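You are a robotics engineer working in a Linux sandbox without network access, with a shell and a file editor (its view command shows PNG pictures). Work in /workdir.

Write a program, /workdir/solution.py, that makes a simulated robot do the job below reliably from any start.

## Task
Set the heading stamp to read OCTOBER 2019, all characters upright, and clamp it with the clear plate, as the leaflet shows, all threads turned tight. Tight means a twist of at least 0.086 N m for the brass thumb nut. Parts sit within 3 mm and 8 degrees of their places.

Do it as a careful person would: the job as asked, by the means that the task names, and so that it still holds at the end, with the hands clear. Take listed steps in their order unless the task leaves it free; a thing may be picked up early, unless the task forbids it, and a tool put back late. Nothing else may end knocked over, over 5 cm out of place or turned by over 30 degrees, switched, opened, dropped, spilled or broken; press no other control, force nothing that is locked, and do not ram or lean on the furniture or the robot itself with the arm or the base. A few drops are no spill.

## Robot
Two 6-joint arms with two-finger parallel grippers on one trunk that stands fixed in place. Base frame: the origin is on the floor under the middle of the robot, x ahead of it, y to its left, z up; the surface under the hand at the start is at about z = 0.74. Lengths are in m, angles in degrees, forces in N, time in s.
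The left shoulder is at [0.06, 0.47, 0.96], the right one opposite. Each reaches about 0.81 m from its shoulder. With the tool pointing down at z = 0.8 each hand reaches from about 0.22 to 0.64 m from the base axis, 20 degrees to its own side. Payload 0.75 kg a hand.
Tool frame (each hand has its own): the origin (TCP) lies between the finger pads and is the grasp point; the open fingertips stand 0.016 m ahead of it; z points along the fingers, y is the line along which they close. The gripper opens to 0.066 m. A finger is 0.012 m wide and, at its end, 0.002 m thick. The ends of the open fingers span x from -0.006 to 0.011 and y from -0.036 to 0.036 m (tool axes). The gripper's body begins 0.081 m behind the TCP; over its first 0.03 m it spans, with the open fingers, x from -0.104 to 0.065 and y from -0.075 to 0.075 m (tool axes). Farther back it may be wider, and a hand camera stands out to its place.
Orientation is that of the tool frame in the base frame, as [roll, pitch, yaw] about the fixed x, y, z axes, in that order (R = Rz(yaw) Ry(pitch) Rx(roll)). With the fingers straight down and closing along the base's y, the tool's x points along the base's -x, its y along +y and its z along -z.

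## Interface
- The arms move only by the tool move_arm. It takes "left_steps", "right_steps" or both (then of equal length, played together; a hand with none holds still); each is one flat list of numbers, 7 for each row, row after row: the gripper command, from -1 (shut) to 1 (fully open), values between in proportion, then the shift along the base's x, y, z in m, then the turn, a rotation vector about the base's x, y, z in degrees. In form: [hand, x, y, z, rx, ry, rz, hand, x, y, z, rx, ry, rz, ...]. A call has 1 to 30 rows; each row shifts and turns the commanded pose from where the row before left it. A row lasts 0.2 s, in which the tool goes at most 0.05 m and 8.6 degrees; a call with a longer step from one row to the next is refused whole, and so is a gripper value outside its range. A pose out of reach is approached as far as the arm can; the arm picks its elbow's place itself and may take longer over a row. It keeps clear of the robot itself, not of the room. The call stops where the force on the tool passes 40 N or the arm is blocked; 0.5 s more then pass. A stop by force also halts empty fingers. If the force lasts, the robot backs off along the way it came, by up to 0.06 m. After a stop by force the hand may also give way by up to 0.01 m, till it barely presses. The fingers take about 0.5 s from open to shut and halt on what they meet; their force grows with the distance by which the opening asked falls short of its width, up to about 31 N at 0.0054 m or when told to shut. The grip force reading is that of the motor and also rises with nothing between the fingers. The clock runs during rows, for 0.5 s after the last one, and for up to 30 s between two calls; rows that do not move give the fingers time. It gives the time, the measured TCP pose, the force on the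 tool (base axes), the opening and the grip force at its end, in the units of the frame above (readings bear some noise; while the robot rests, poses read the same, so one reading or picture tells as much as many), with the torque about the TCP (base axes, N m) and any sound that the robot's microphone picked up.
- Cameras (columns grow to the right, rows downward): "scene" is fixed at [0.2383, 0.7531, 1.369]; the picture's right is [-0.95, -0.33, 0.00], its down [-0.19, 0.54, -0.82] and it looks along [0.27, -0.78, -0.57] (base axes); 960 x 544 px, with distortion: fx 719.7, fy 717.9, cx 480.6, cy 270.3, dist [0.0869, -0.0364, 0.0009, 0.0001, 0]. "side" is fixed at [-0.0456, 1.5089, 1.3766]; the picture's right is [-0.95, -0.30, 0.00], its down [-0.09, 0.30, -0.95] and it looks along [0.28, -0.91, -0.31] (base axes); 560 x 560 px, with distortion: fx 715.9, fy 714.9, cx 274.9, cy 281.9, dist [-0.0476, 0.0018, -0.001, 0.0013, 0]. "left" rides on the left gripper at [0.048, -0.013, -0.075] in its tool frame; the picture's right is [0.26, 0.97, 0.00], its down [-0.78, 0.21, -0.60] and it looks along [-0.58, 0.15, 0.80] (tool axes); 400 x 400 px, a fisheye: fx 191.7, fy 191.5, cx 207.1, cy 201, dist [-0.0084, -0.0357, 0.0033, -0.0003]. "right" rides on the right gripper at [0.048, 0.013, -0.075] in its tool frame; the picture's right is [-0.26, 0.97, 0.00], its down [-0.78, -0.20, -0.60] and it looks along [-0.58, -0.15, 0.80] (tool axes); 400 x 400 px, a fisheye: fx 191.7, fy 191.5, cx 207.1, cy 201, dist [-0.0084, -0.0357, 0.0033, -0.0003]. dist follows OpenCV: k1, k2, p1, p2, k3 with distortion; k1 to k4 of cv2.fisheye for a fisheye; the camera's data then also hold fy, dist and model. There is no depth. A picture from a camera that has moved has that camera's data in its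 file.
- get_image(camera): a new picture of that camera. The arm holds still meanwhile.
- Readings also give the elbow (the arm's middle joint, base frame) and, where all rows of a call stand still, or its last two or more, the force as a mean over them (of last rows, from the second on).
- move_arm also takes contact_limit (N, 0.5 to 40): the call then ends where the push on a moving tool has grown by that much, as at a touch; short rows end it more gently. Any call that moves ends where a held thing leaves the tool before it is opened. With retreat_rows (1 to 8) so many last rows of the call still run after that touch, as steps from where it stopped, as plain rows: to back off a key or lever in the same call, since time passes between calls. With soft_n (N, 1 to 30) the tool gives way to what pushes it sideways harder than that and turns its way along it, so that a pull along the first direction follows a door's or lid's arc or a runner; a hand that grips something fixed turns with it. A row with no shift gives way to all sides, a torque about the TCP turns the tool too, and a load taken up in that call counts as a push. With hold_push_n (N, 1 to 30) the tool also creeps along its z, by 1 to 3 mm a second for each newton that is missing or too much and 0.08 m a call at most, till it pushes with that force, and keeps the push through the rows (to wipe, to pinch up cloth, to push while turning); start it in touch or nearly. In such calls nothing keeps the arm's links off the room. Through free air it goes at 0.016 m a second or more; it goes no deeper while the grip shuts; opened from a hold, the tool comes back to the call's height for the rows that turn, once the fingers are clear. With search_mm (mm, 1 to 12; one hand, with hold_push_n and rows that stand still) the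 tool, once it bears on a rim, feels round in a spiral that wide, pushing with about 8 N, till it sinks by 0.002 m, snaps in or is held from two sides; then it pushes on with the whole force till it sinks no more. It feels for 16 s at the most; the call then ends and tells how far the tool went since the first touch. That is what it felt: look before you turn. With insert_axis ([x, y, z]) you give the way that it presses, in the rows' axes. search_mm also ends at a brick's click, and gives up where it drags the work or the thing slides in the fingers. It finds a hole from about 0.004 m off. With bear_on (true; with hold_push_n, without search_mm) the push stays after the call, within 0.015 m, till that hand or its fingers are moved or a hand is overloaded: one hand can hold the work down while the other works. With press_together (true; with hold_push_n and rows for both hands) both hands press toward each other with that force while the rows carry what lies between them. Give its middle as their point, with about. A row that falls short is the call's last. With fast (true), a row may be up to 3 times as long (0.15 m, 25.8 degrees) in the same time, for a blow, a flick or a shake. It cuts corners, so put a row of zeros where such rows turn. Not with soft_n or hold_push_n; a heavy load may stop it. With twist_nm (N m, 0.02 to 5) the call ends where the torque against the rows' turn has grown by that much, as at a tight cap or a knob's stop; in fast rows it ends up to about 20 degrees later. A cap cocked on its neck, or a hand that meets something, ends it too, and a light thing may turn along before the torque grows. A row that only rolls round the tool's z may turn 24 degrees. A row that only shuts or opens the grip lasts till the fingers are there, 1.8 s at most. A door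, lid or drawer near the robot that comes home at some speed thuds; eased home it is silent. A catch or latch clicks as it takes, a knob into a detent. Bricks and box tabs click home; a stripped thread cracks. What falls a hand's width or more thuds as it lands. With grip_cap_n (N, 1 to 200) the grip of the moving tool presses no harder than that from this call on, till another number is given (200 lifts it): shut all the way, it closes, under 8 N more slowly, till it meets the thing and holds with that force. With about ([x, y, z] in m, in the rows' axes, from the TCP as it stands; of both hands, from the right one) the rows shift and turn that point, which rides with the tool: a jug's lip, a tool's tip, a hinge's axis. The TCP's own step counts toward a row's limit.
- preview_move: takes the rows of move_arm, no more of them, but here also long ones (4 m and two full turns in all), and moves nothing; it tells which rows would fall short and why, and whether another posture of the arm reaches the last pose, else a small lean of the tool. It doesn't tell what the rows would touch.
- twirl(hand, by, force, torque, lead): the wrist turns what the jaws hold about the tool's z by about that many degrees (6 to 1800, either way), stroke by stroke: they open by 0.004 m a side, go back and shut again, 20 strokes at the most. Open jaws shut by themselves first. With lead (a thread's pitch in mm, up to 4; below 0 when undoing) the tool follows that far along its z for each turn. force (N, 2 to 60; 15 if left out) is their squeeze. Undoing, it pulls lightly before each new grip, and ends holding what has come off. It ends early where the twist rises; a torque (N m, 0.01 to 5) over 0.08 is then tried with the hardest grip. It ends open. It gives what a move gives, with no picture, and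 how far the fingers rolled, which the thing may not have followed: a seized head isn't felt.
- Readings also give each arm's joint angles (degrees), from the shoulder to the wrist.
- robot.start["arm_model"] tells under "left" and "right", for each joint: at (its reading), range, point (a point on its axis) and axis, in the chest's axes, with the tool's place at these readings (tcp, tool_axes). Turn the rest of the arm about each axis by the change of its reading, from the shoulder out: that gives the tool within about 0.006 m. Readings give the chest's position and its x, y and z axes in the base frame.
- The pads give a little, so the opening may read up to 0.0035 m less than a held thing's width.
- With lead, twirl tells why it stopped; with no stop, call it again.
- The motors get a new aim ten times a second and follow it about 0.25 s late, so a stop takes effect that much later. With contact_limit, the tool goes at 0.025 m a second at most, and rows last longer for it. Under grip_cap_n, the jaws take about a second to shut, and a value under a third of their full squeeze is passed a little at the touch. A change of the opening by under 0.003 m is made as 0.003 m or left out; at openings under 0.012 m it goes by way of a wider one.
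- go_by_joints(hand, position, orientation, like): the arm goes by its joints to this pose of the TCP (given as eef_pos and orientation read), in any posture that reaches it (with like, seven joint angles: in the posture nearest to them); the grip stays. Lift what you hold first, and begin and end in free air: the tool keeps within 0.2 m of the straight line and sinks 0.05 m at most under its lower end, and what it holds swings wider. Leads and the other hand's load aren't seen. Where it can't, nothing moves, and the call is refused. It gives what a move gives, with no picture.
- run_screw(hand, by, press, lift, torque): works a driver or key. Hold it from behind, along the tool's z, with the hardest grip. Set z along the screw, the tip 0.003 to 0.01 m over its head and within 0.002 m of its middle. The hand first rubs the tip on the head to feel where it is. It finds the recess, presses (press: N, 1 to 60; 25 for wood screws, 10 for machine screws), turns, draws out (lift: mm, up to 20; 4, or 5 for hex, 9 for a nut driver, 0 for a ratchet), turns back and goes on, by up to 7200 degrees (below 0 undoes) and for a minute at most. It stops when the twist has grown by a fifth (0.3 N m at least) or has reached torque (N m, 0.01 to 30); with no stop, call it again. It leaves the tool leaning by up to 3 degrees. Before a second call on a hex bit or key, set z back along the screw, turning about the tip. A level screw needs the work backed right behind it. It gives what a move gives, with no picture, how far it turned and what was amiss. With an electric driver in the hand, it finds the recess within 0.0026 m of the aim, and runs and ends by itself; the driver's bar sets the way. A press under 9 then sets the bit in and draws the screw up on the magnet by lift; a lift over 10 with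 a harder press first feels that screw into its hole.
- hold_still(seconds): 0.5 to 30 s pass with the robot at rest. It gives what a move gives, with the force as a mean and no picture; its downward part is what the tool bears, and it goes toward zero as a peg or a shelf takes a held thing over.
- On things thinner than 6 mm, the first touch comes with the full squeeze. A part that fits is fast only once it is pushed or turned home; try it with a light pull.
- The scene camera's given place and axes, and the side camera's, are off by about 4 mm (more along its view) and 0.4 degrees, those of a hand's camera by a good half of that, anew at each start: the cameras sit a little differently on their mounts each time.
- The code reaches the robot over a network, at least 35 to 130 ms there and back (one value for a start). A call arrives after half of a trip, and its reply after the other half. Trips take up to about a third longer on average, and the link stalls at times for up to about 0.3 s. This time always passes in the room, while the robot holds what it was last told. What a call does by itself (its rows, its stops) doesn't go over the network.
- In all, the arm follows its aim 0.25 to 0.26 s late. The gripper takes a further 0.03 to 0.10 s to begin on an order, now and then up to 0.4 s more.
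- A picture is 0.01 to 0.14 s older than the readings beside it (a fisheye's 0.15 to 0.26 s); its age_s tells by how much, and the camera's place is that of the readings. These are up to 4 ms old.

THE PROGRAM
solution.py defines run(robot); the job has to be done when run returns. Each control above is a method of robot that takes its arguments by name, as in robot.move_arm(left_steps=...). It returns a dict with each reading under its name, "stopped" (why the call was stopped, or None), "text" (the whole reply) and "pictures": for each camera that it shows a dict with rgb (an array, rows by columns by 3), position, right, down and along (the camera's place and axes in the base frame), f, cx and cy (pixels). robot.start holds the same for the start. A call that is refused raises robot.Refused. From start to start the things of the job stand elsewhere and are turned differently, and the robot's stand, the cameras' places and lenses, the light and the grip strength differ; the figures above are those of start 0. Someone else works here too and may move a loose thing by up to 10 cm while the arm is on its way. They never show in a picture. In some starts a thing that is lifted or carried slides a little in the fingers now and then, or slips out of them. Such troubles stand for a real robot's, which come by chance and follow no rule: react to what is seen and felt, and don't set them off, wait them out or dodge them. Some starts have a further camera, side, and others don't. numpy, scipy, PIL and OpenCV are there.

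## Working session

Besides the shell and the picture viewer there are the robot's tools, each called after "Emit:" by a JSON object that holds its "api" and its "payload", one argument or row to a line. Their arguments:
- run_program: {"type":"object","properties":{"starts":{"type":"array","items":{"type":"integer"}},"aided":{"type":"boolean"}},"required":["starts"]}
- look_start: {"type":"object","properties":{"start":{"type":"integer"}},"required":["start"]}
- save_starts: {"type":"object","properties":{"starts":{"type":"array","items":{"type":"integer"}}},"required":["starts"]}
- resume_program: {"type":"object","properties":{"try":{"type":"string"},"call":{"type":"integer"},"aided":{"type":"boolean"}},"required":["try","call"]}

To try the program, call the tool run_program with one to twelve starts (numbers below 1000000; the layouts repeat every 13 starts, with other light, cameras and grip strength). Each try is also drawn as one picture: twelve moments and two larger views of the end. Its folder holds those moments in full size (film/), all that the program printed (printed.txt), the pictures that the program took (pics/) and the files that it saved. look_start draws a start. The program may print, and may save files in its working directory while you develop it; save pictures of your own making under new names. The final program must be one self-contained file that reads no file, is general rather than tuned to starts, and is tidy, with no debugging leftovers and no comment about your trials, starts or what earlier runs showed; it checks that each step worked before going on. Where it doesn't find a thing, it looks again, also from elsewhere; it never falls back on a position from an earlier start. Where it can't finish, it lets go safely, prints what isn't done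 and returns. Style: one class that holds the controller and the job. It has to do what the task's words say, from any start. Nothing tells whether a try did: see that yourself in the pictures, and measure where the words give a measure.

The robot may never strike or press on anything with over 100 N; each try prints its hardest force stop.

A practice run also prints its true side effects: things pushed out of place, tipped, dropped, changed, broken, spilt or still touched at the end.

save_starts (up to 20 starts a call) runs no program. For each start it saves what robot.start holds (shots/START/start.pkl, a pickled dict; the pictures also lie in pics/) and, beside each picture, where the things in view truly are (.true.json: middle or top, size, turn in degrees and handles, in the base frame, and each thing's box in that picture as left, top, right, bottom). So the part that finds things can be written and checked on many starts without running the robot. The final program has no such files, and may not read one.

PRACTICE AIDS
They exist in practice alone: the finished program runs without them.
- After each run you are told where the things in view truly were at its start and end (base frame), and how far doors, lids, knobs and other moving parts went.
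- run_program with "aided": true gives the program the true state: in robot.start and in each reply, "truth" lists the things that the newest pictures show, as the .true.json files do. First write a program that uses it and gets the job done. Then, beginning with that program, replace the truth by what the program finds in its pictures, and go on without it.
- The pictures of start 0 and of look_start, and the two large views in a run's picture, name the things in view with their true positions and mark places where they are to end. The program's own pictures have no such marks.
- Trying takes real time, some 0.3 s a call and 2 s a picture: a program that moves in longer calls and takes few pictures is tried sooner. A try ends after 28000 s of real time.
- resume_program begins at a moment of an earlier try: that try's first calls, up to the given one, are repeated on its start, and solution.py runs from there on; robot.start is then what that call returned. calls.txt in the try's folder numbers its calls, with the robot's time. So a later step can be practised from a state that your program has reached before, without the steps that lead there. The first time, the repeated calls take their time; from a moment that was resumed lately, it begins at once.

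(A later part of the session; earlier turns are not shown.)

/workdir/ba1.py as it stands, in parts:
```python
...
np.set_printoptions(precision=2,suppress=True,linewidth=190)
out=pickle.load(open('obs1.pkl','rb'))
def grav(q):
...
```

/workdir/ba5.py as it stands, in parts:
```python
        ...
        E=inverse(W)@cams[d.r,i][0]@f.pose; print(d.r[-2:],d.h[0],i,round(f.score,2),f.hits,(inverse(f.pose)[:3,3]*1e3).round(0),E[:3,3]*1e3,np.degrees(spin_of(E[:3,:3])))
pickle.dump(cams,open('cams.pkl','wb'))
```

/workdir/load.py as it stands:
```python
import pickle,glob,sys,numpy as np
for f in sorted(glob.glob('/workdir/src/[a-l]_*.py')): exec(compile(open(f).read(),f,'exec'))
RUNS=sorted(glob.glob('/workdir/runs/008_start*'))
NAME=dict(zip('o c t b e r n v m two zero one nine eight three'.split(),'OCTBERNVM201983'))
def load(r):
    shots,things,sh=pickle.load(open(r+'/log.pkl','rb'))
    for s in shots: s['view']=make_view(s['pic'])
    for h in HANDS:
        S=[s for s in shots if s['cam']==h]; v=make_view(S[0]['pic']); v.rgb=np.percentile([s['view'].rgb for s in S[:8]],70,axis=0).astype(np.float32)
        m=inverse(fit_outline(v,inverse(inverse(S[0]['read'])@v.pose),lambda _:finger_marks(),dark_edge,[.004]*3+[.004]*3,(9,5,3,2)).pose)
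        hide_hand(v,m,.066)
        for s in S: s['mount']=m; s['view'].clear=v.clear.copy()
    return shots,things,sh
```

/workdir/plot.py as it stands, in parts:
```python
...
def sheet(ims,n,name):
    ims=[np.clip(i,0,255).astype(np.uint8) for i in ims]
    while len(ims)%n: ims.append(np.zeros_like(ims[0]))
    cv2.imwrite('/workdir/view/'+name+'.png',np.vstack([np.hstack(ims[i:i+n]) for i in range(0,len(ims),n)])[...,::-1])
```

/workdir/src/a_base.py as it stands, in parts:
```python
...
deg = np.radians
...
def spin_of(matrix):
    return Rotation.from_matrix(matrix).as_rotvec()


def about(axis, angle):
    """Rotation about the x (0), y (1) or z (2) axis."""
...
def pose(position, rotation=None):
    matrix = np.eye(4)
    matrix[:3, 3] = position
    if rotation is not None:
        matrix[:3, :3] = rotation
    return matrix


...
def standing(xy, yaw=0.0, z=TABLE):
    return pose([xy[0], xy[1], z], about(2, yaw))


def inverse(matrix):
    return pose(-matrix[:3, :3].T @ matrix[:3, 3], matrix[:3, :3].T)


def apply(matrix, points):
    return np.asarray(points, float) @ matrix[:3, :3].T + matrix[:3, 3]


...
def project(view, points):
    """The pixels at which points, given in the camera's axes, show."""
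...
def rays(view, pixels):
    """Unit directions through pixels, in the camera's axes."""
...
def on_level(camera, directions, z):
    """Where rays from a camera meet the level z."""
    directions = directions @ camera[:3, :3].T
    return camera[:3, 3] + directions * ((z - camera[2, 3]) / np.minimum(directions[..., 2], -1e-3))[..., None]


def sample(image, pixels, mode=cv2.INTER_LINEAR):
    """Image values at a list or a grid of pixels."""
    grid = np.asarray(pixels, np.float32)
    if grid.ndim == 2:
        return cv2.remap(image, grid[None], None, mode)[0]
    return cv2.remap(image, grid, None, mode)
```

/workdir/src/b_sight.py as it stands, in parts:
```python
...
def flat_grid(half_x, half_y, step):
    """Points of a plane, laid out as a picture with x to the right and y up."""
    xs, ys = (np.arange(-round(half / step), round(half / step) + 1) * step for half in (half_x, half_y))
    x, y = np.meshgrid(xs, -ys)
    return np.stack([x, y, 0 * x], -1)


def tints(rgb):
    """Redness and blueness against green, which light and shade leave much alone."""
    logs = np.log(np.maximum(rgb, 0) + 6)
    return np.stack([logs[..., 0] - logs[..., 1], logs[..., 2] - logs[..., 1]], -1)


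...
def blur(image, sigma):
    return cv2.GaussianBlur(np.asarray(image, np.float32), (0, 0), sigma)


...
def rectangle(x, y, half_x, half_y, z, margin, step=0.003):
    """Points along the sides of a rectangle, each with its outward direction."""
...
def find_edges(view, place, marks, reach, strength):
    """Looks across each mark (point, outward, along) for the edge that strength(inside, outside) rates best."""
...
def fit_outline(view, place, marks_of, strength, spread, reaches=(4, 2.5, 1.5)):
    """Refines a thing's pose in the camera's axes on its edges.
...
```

View /workdir/view/p.png

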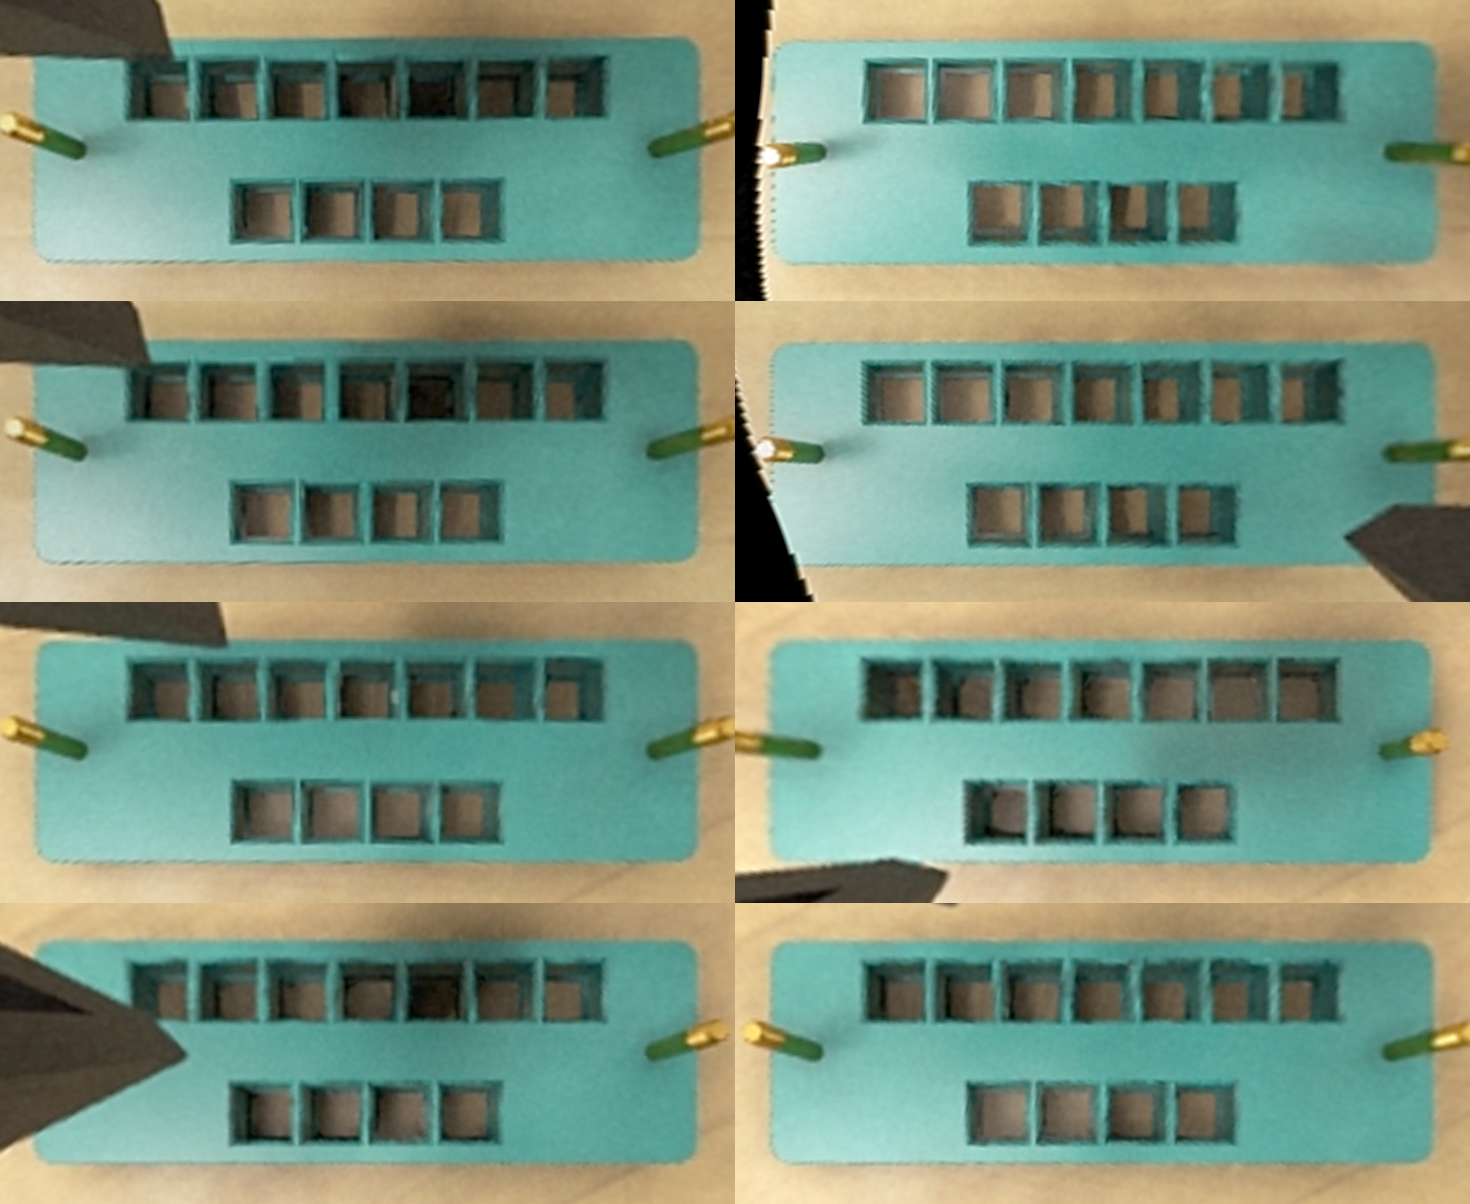

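```bash
cd /workdir; cat > t8.py <<'E'
from load import *
np.set_printoptions(precision=2,suppress=True,linewidth=190)
cams=pickle.load(open('cams.pkl','rb')); out=pickle.load(open('obs1.pkl','rb')); V=[]
for r in RUNS:
    shots,things,sh=load(r)
    for o in out[r]:
        if o['kind']=='frame' and cams[r,o['i']][1]>25 and o['f'].score>.6: V.append([r,shots[o['i']]['view'],inverse(cams[r,o['i']][0])@o['W'],o['f'].pose])
def marks(g):
    H,L,W,P,R,mx,my=g
    M=[rectangle(0,0,L,W,H,.009,.004)[:,:]]
    for x,y in [((k-3)*P,R) for k in range(7)]+[((k-1.5)*P,-R) for k in range(4)]:
        m=rectangle(0,0,.009,.009,H,.003,.004)*[1,1,1,-1,-1,1,1,1,1]; m[:,0]+=x-m[:,3]*(mx-.009); m[:,1]+=y-m[:,4]*(my-.009); M.append(m)
    return np.vstack(M)
g=np.array([.018,.098,.0329,.0205,.018,.0093,.0093]); n0=len(rectangle(0,0,.098,.0329,0,.009,.004))
def marks2(g):
    m=marks(np.r_[g[0],.098,.0329,g[3:]]); m[:n0,0]+=m[:n0,3]*(g[1]-.098); m[:n0,1]+=m[:n0,4]*(g[2]-.0329); return m
x=np.r_[g,np.zeros(3*7)]
for it in range(3):
    def place(x,e): k=RUNS.index(e[0]); return e[2]@pose([x[7+3*k],x[8+3*k],0],about(2,x[9+3*k]))
    obs=[find_edges(e[1],place(x,e),marks2(x[:7]),2 if it<1 else 1.5,teal_edge) for e in V]
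    def fun(x):
        m=marks2(x[:7])[:,:3]; return np.concatenate([((project(e[1],apply(place(x,e),m))-ed)*ac).sum(1)[ok] for e,(ed,ac,ok) in zip(V,obs)])
    r=optimize.least_squares(fun,x,loss='cauchy',f_scale=.3,x_scale='jac'); x=r.x; print(x[:7]*1e3,np.median(abs(r.fun)))
for e in V[::2]:
    f=fit_outline(e[1],place(x,e),lambda _:marks2(x[:7]),teal_edge,(.01,.01,.01,.05,.05,.1)); E=inverse(place(x,e))@f.pose
    print(round(f.score,2),E[:3,3]*1e3,np.degrees(spin_of(E[:3,:3])))
E
python t8.py
```

```text
[18.06 98.02 32.88 20.44 17.9   8.77  8.95] 0.2963713229214329
[18.06 98.01 32.87 20.43 17.88  8.76  8.92] 0.2886368332031418
[18.06 98.01 32.87 20.43 17.88  8.75  8.92] 0.2877086540449173
0.94 [ 0.19 -0.26  0.42] [-0.07 -0.05 -0.01]
0.73 [ 0.17 -0.35 -0.49] [0.05 0.05 0.29]
0.81 [-0.24  0.12 -0.06] [-0.49 -0.27 -0.2 ]
0.8 [-0.26 -0.25 -0.86] [-0.07  0.03  0.02]
0.85 [ 0.3   0.22 -0.49] [-0.12 -0.44 -0.17]
0.97 [ 0.19 -0.82 -1.2 ] [-0.82 -0.82  0.35]
0.79 [ 0.01 -0.18 -0.63] [-0.86 -0.26  0.06]
0.84 [-0.09 -0.59 -0.7 ] [-1.19 -0.03  0.02]
0.91 [ 1.21 -0.3  -0.49] [-0.27 -0.26 -0.35]
0.96 [ 0.12  0.42 -0.01] [ 0.18 -0.6  -0.09]
0.89 [-0.04 -0.64  0.52] [-0.37  0.    0.1 ]
0.72 [-0.53 -0.28  1.26] [-0.72  0.23 -0.02]
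0.74 [-0.74 -0.47  1.33] [0.67 0.28 0.06]
0.93 [0.04 0.24 0.89] [-0.09  0.15  0.26]
0.87 [ 0.38 -0.06 -0.15] [-0.01  0.07 -0.08]
0.96 [-0.22  0.   -0.14] [ 0.19 -0.16 -0.1 ]
0.9 [ 0.08  0.07 -0.33] [-0.26  0.18  0.2 ]
0.8 [ 0.01 -0.28 -0.6 ] [-0.8  -0.2   0.26]
0.75 [-0.2   0.09  0.24] [-0.37 -0.3  -0.17]
0.73 [ 0.    0.35 -0.3 ] [ 0.31 -0.39 -0.11]
```

```bash
cd /workdir; cat > t9.py <<'E'
from load import *
from plot import *
cams=pickle.load(open('cams.pkl','rb')); ims=[]
for r in RUNS:
    shots,things,sh=load(r); t=[t for t in things if 'plate' in t['name']][-1]
    for i,s in [(i,s) for i,s in enumerate(shots) if 'plate' in s['tag']][:3:2]:
            W=standing(t['centre'],deg(t['yaw']),.743); L=inverse(cams[r,i][0])@W
            im=sample(s['view'].rgb,project(s['view'],apply(L,flat_grid(.115,.038,.0003))),cv2.INTER_CUBIC)
            ims.append(128+(im-blur(im,40))*4)
sheet(ims,2,'p')
E
python t9.py
```

```text
(no output)
```

View /workdir/view/p.png

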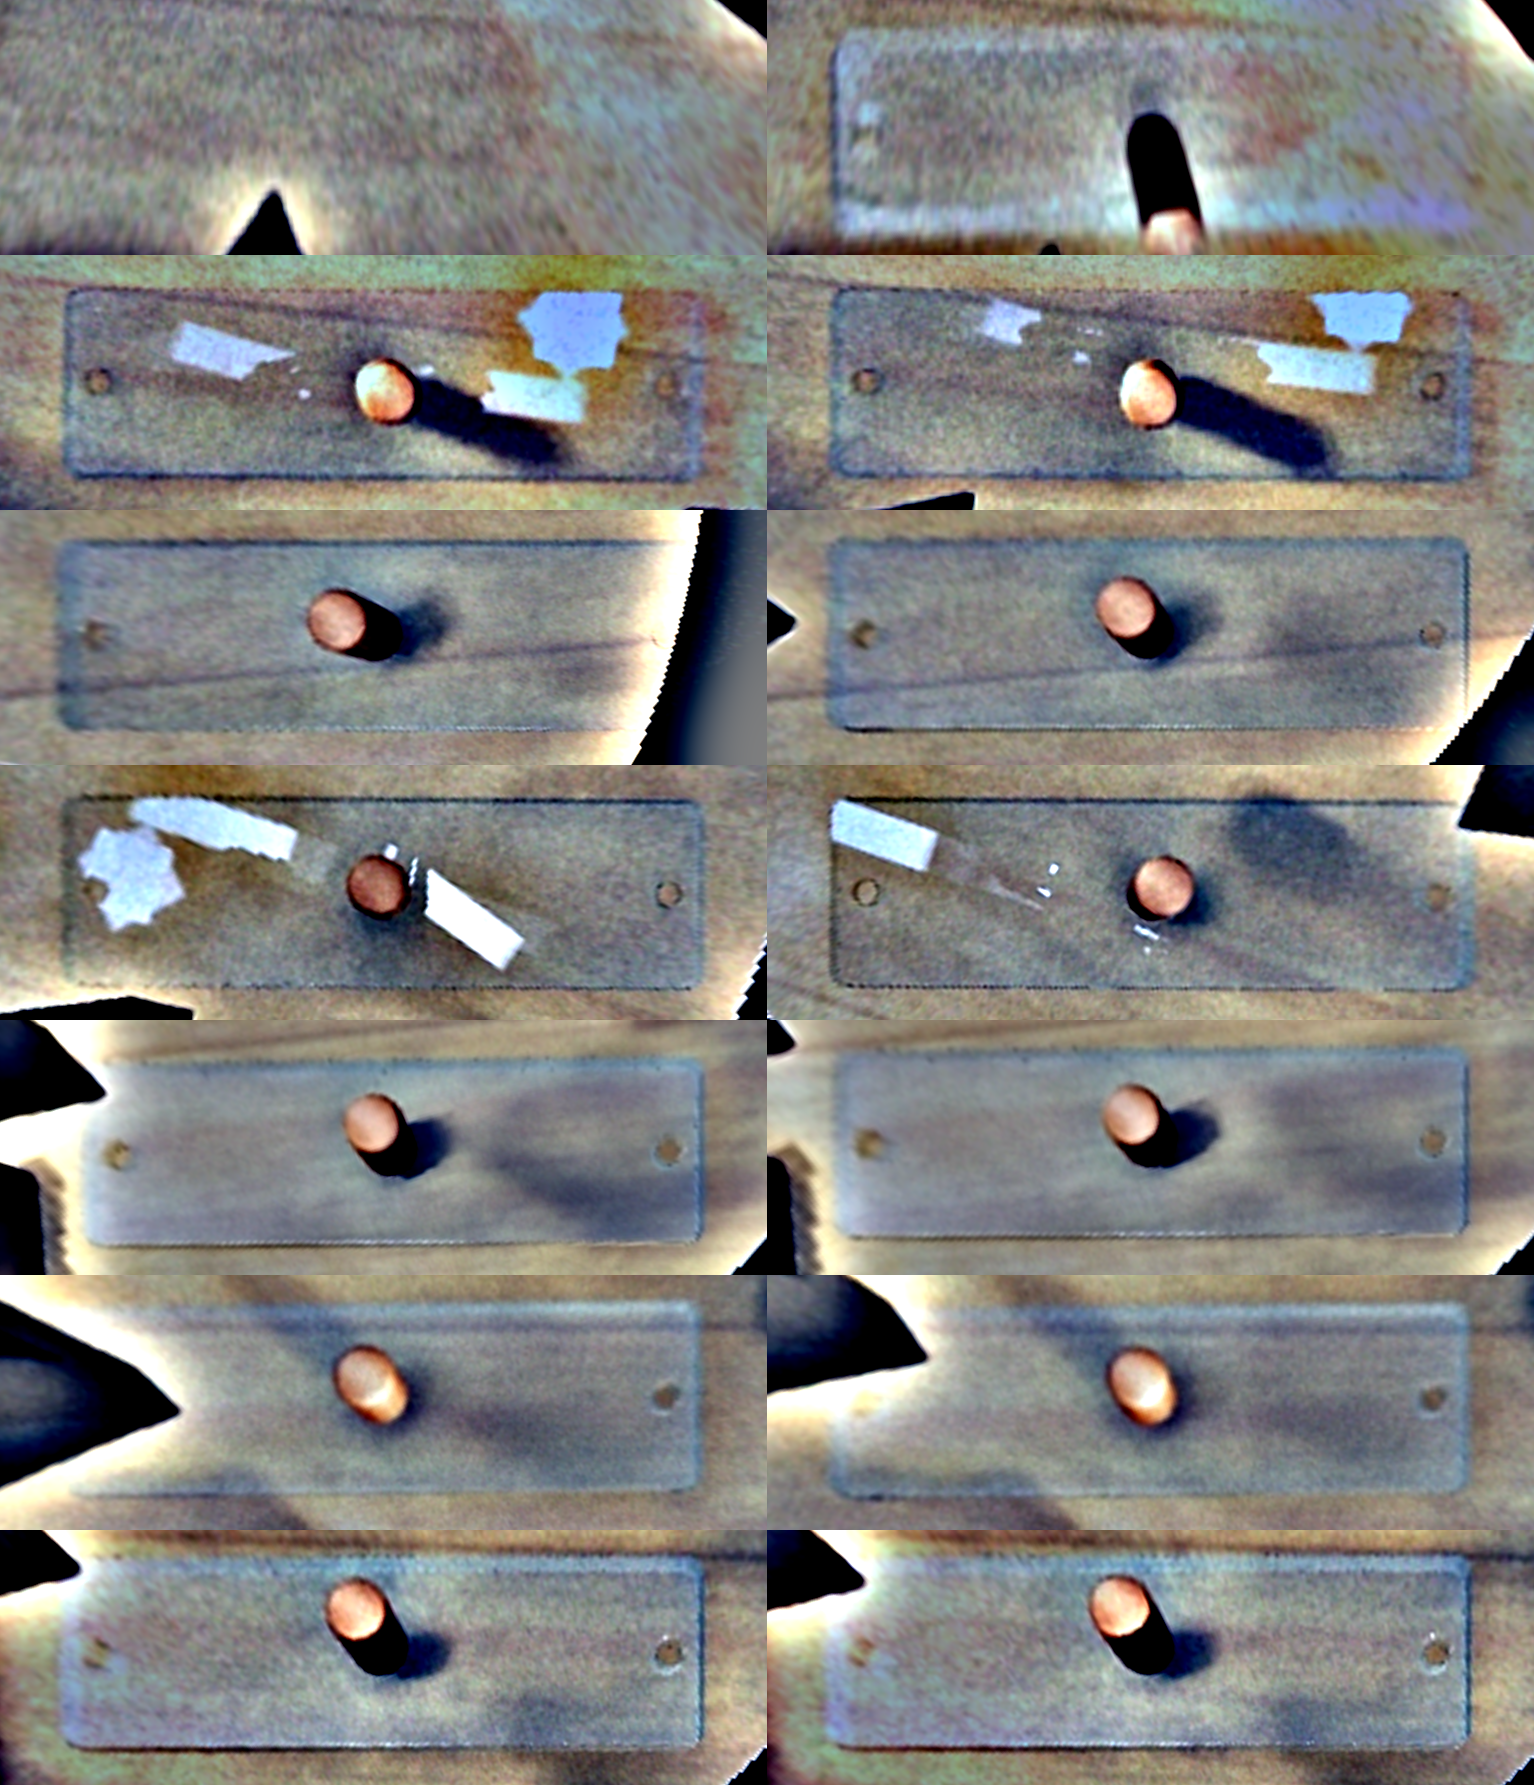

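```bash
cd /workdir; cat > t10.py <<'E'
from load import *
from plot import *
cams=pickle.load(open('cams.pkl','rb')); ims=[]
for r,i in ((RUNS[0],30),(RUNS[1],21),(RUNS[1],25),(RUNS[2],29),(RUNS[3],27),(RUNS[3],6),(RUNS[6],8),(RUNS[5],26)):
    shots,things,sh=load(r); s=shots[i]; v=s['view']; C=cams[r,i][0]
    c=on_level(C,rays(v,[200,125]),.755); P=flat_grid(.16,.16,.001)+c
    px=project(v,apply(inverse(C),P)); im=sample(v.rgb,px); ok=sample(v.clear,px,0)>0
    t=tints(blur(im,1)); t-=np.median(t[ok],0)
    ims+=[im*ok[...,None],(128+np.dstack([t[...,0]*400,0*t[...,0],t[...,1]*300]))*ok[...,None]]
sheet(ims,4,'p')
E
python t10.py
```

```text
(no output)
```

View /workdir/view/p.png

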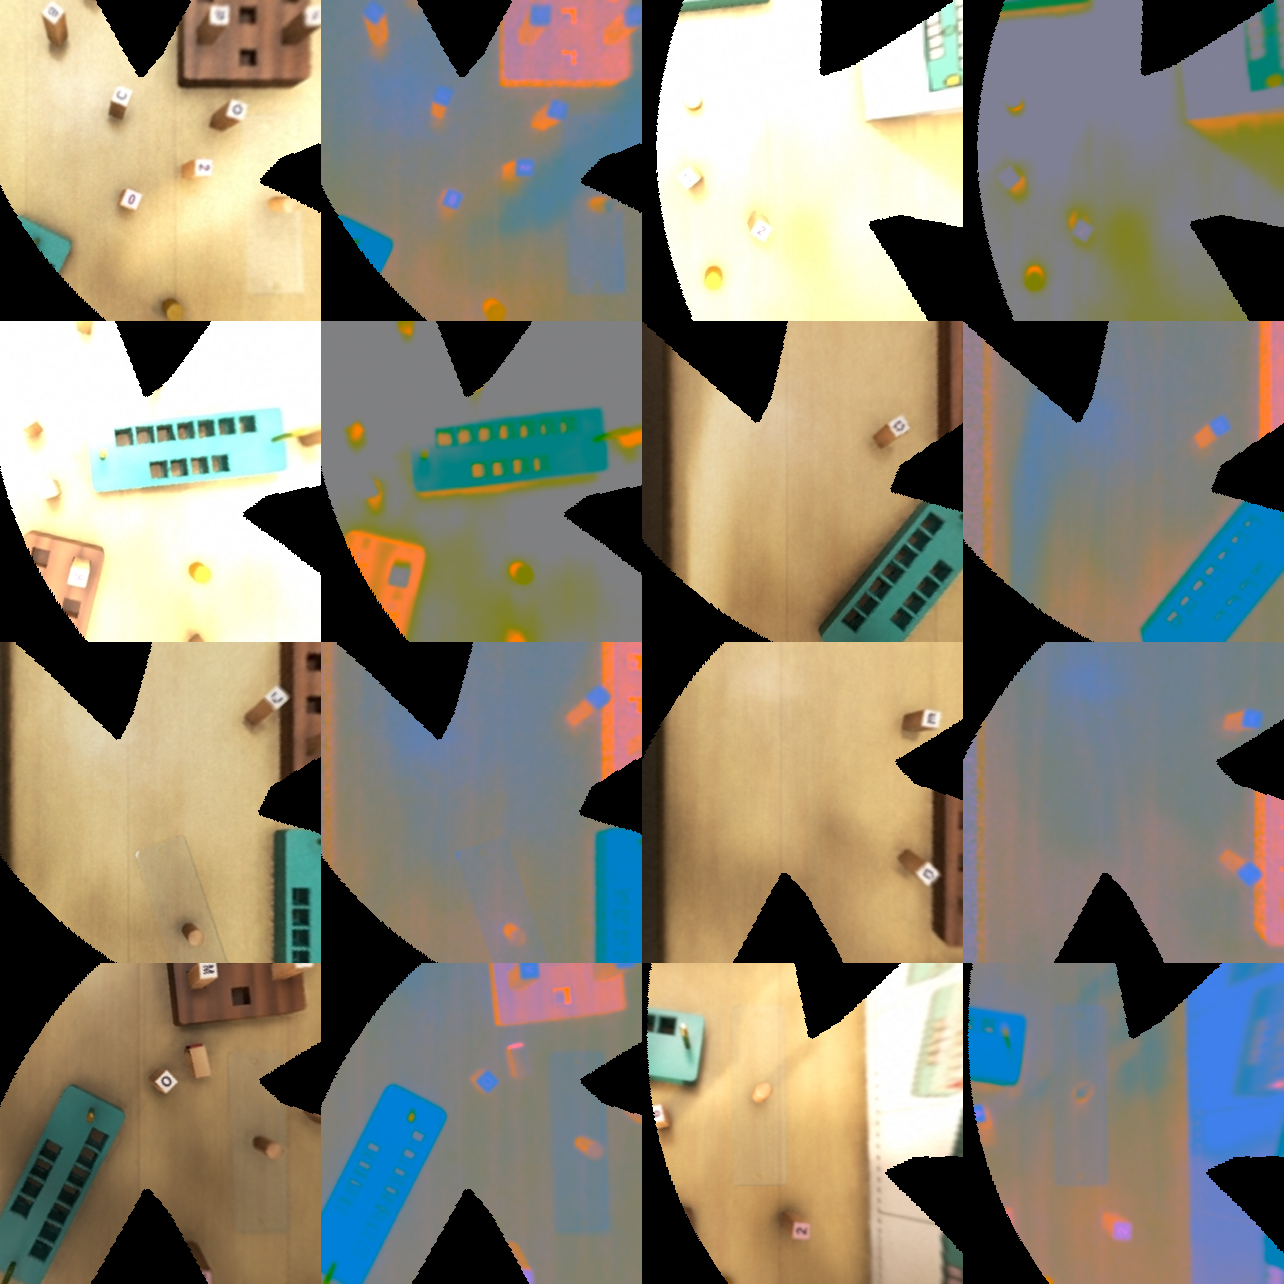

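```bash
cd /workdir; cat > t11.py <<'E'
from load import *
from plot import *
for r in sorted(glob.glob('runs/00[678]_start*')):
    shots=pickle.load(open(r+'/log.pkl','rb'))[0]
    print(r[5:].ljust(12),[(h[0],np.percentile([np.median(s['pic']['rgb'][30:140,100:300,1]) for s in shots if s['cam']==h],[0,50,100]).astype(int).tolist()) for h in ('left','right','scene')])
shots,things,sh=load(RUNS[1])
print([int(np.median(s['view'].rgb[30:140,100:300,2])) for s in shots])
R=[s['view'].rgb[:260] for s in shots if s['cam']=='right']; L=[s['view'].rgb[:260] for s in shots if s['cam']=='left']
sheet(R[:24:2]+R[24:28]+L[3:15:3],4,'p'); print(len(R))
E
python t11.py
```

```text
006_start1   [('l', [71, 154, 235]), ('r', [93, 179, 214]), ('s', [44, 44, 44])]
006_start4   [('l', [79, 131, 172]), ('r', [107, 156, 189]), ('s', [32, 32, 32])]
007_start13  [('l', [78, 154, 195]), ('r', [99, 159, 219]), ('s', [172, 172, 172])]
007_start15  [('l', [107, 152, 199]), ('r', [107, 176, 204]), ('s', [175, 175, 175])]
007_start16  [('l', [84, 163, 206]), ('r', [111, 179, 218]), ('s', [54, 54, 54])]
007_start18  [('l', [76, 162, 209]), ('r', [97, 164, 197]), ('s', [133, 133, 133])]
007_start19  [('l', [89, 201, 251]), ('r', [126, 180, 199]), ('s', [48, 48, 48])]
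007_start20  [('l', [68, 140, 218]), ('r', [106, 150, 194]), ('s', [160, 160, 160])]
007_start21  [('l', [69, 140, 166]), ('r', [127, 169, 201]), ('s', [99, 99, 99])]
007_start22  [('l', [124, 173, 226]), ('r', [121, 192, 219]), ('s', [192, 192, 192])]
007_start23  [('l', [92, 147, 184]), ('r', [73, 136, 180]), ('s', [162, 162, 162])]
007_start24  [('l', [68, 130, 186]), ('r', [106, 153, 186]), ('s', [46, 46, 46])]
007_start25  [('l', [113, 173, 225]), ('r', [120, 163, 209]), ('s', [208, 208, 208])]
008_start26  [('l', [75, 139, 195]), ('r', [115, 178, 233]), ('s', [183, 183, 183])]
008_start27  [('l', [51, 127, 215]), ('r', [196, 255, 255]), ('s', [135, 135, 135])]
008_start30  [('l', [59, 142, 200]), ('r', [88, 147, 168]), ('s', [96, 96, 96])]
008_start31  [('l', [75, 154, 183]), ('r', [114, 155, 178]), ('s', [176, 176, 176])]
008_start32  [('l', [95, 164, 217]), ('r', [103, 161, 189]), ('s', [163, 163, 163])]
008_start34  [('l', [67, 131, 183]), ('r', [97, 150, 198]), ('s', [134, 134, 134])]
008_start38  [('l', [68, 120, 178]), ('r', [96, 157, 213]), ('s', [146, 146, 146])]
[118, 135, 127, 84, 67, 101, 121, 119, 71, 56, 37, 49, 58, 53, 52, 135, 121, 134, 205, 209, 199, 242, 217, 224, 254, 236, 223, 251, 240, 255, 223, 236, 251, 254, 250, 199, 230, 231, 213, 201, 224, 185, 146, 208, 254, 195, 207]
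29
```

View /workdir/view/p.png

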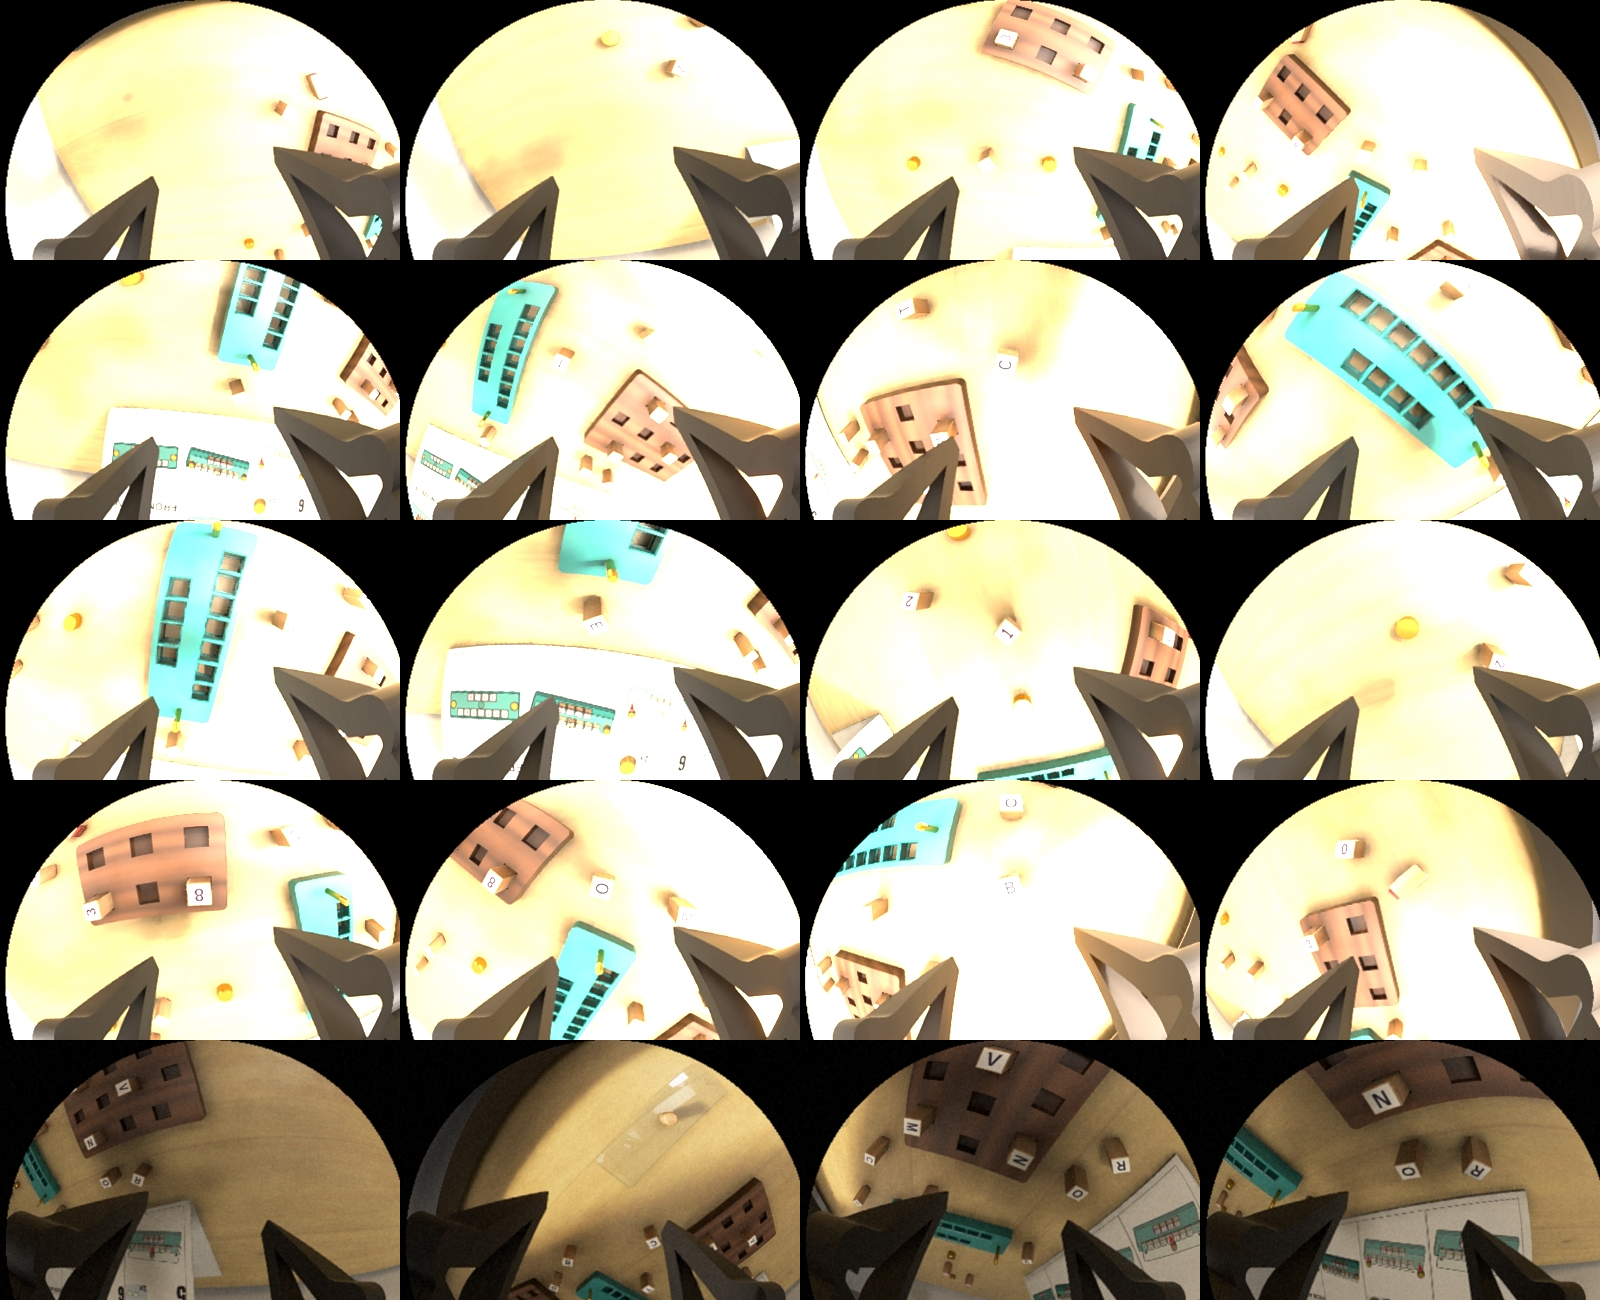

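```bash
cd /workdir; ls; ls src; wc -l src/*; cat src/a_base.py
```

```text
ba1.py
ba2.py
ba3.py
ba4.py
ba5.py
ba_data.pkl
body.py
cam.py
cams.pkl
ev1.py
fit1.py
fit2.py
fit3.py
fr1.py
fr2.pkl
fr2.py
g1.py
g2.py
glyph_mean.pkl
kin.py
load.py
mounts.pkl
obs1.pkl
obs1.py
pics
plot.py
runs
shots
solution.py
src
start0
t1.py
t10.py
t11.py
t2.py
t3.py
t4.py
t5.py
t6.py
t7.py
t8.py
t9.py
view
a_base.py
b_sight.py
dev_collect.py
m_motion.py
  182 src/a_base.py
  235 src/b_sight.py
   43 src/dev_collect.py
  145 src/m_motion.py
  605 total
"""Sets the heading stamp to OCTOBER 2019 and clamps it with the clear plate."""
import functools
import itertools
from types import SimpleNamespace

import cv2
import numpy as np
from scipy import ndimage, optimize
from scipy.spatial.transform import Rotation

deg = np.radians
UP = np.array([0.0, 0.0, 1.0])
HANDS = ("left", "right")

# The arms (m, rad).
UPPER_ARM = np.array([0.05955, 0.0, 0.3])
FOREARM, WRIST_TO_TCP = 0.3, 0.1997
FLANGE = np.array([[0.0, 0, 1], [0, 1, 0], [-1, 0, 0]])
JOINT_LOW = deg([-100, -100, -85, -100, 12, -170])
JOINT_HIGH = deg([100, 68, 85, 100, 120, 170])
WRIST_REACH = 0.598
SLIDING_LEAD = deg([0.03, 0.68, 0.42, 0.12, 0.15, 0.10])  # how far a joint trails its aim
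STICKING_LEAD = deg([0.45, 1.25, 0.95, 0.60, 0.70, 0.55])
FULL_OPENING = 0.066
TIP_X, TIP_Z = 0.0043, 0.016  # the middle of a finger's end in the tool's axes
TABLE = 0.74


# ---------------------------------------------------------------- geometry

def spin(vector):
    return Rotation.from_rotvec(vector).as_matrix()


def spin_of(matrix):
    return Rotation.from_matrix(matrix).as_rotvec()


def about(axis, angle):
    """Rotation about the x (0), y (1) or z (2) axis."""
    i, j = (axis + 1) % 3, (axis + 2) % 3
    matrix = np.eye(3)
    matrix[i, i] = matrix[j, j] = np.cos(angle)
    matrix[j, i] = np.sin(angle)
    matrix[i, j] = -matrix[j, i]
    return matrix


def pose(position, rotation=None):
    matrix = np.eye(4)
    matrix[:3, 3] = position
    if rotation is not None:
        matrix[:3, :3] = rotation
    return matrix


def nudge(six):
    """The pose of a shift and a rotation vector."""
    return pose(six[:3], spin(six[3:]))


def standing(xy, yaw=0.0, z=TABLE):
    return pose([xy[0], xy[1], z], about(2, yaw))


def inverse(matrix):
    return pose(-matrix[:3, :3].T @ matrix[:3, 3], matrix[:3, :3].T)


def apply(matrix, points):
    return np.asarray(points, float) @ matrix[:3, :3].T + matrix[:3, 3]


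def shifted(matrix, shift):
    return pose(matrix[:3, 3] + shift, matrix[:3, :3])


def yaw_of(matrix):
    return np.arctan2(matrix[1, 0] - matrix[0, 1], matrix[0, 0] + matrix[1, 1])


def wrap(angle, period=2 * np.pi):
    return (angle + period / 2) % period - period / 2


def bearing(vector):
    return np.arctan2(vector[1], vector[0])


def norm(vector):
    return np.linalg.norm(vector, axis=-1)


def unit(vector):
    return vector / (norm(vector)[..., None] + 1e-12)


def pointing(heading, lean=0.0):
    """Fingers down, leaning toward the heading; the hand camera is on the side away from it."""
    return about(2, heading) @ about(1, -lean) @ np.diag([-1.0, 1, -1])


def forward(shoulder, q):
    """The tool's pose at these joint angles."""
    upper = about(2, q[0]) @ about(1, q[1])
    fore = upper @ about(1, q[2])
    hand = fore @ about(0, q[3]) @ about(1, q[4]) @ about(0, q[5])
    tcp = shoulder + upper @ UPPER_ARM + fore[:, 0] * FOREARM + hand[:, 0] * WRIST_TO_TCP
    return pose(tcp, hand @ FLANGE)


def backward(shoulder, tool):
    """The joint angles for a tool pose (elbow up), and the wrist's distance from the shoulder."""
    wrist = tool[:3, 3] - tool[:3, 2] * WRIST_TO_TCP - shoulder
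    out, distance, upper = np.hypot(*wrist[:2]), norm(wrist), norm(UPPER_ARM)
    cosine = (upper ** 2 + distance ** 2 - FOREARM ** 2) / (2 * upper * distance)
    rise = np.arctan2(wrist[2], out) + np.arccos(np.clip(cosine, -1, 1))
    fall = np.arctan2(upper * np.sin(rise) - wrist[2], out - upper * np.cos(rise))
    q0, q1 = bearing(wrist), np.arctan2(UPPER_ARM[2], UPPER_ARM[0]) - rise
    m = (about(2, q0) @ about(1, fall)).T @ tool[:3, :3] @ FLANGE.T
    q = [q0, q1, fall - q1, np.arctan2(m[1, 0], -m[2, 0]), np.arccos(np.clip(m[0, 0], -1, 1)),
         np.arctan2(m[0, 1], m[0, 2])]
    return np.array(q), distance


# ---------------------------------------------------------------- cameras

def make_view(picture):
    axes = np.array([picture["right"], picture["down"], picture["along"]], float).T
    return SimpleNamespace(
        rgb=np.asarray(picture["rgb"], np.float32)[..., :3],
        pose=pose(picture["position"], Rotation.from_matrix(axes).as_matrix()),
        focal=np.array([picture["f"], picture.get("fy", picture["f"])]),
        centre=np.array([picture["cx"], picture["cy"]]),
        dist=np.r_[picture.get("dist", []), np.zeros(5)][:5],
        fisheye=picture.get("model") == "fisheye",
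        clear=np.ones(np.shape(picture["rgb"])[:2], np.uint8))


def project(view, points):
    """The pixels at which points, given in the camera's axes, show."""
    x, y, z = np.moveaxis(np.asarray(points), -1, 0)
    k = view.dist
    if view.fisheye:
        radius = np.hypot(x, y) + 1e-12
        angle = np.minimum(np.arctan2(radius, z), 1.5)
        a2 = angle * angle
        scale = angle * (1 + a2 * (k[0] + a2 * (k[1] + a2 * (k[2] + a2 * k[3])))) / radius
        x, y = x * scale, y * scale
    else:
        x, y = x / np.maximum(z, 1e-3), y / np.maximum(z, 1e-3)
        r2 = np.minimum(x * x + y * y, 1.6)
        scale = 1 + r2 * (k[0] + r2 * (k[1] + r2 * k[4]))
        x, y = (x * scale + 2 * k[2] * x * y + k[3] * (r2 + 2 * x * x),
                y * scale + 2 * k[3] * x * y + k[2] * (r2 + 2 * y * y))
    return np.stack([x, y], -1) * view.focal + view.centre


def rays(view, pixels):
    """Unit directions through pixels, in the camera's axes."""
    flat = ((np.asarray(pixels, float) - view.centre) / view.focal).reshape(-1, 1, 2)
    if view.fisheye:
        flat = cv2.fisheye.undistortPoints(flat, np.eye(3), view.dist[:4])
    else:
        flat = cv2.undistortPoints(flat, np.eye(3), view.dist)
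    directions = unit(np.c_[flat.reshape(-1, 2), np.ones(len(flat))])
    return directions.reshape(np.shape(pixels)[:-1] + (3,))


def on_level(camera, directions, z):
    """Where rays from a camera meet the level z."""
    directions = directions @ camera[:3, :3].T
    return camera[:3, 3] + directions * ((z - camera[2, 3]) / np.minimum(directions[..., 2], -1e-3))[..., None]


def sample(image, pixels, mode=cv2.INTER_LINEAR):
    """Image values at a list or a grid of pixels."""
    grid = np.asarray(pixels, np.float32)
    if grid.ndim == 2:
        return cv2.remap(image, grid[None], None, mode)[0]
    return cv2.remap(image, grid, None, mode)
```

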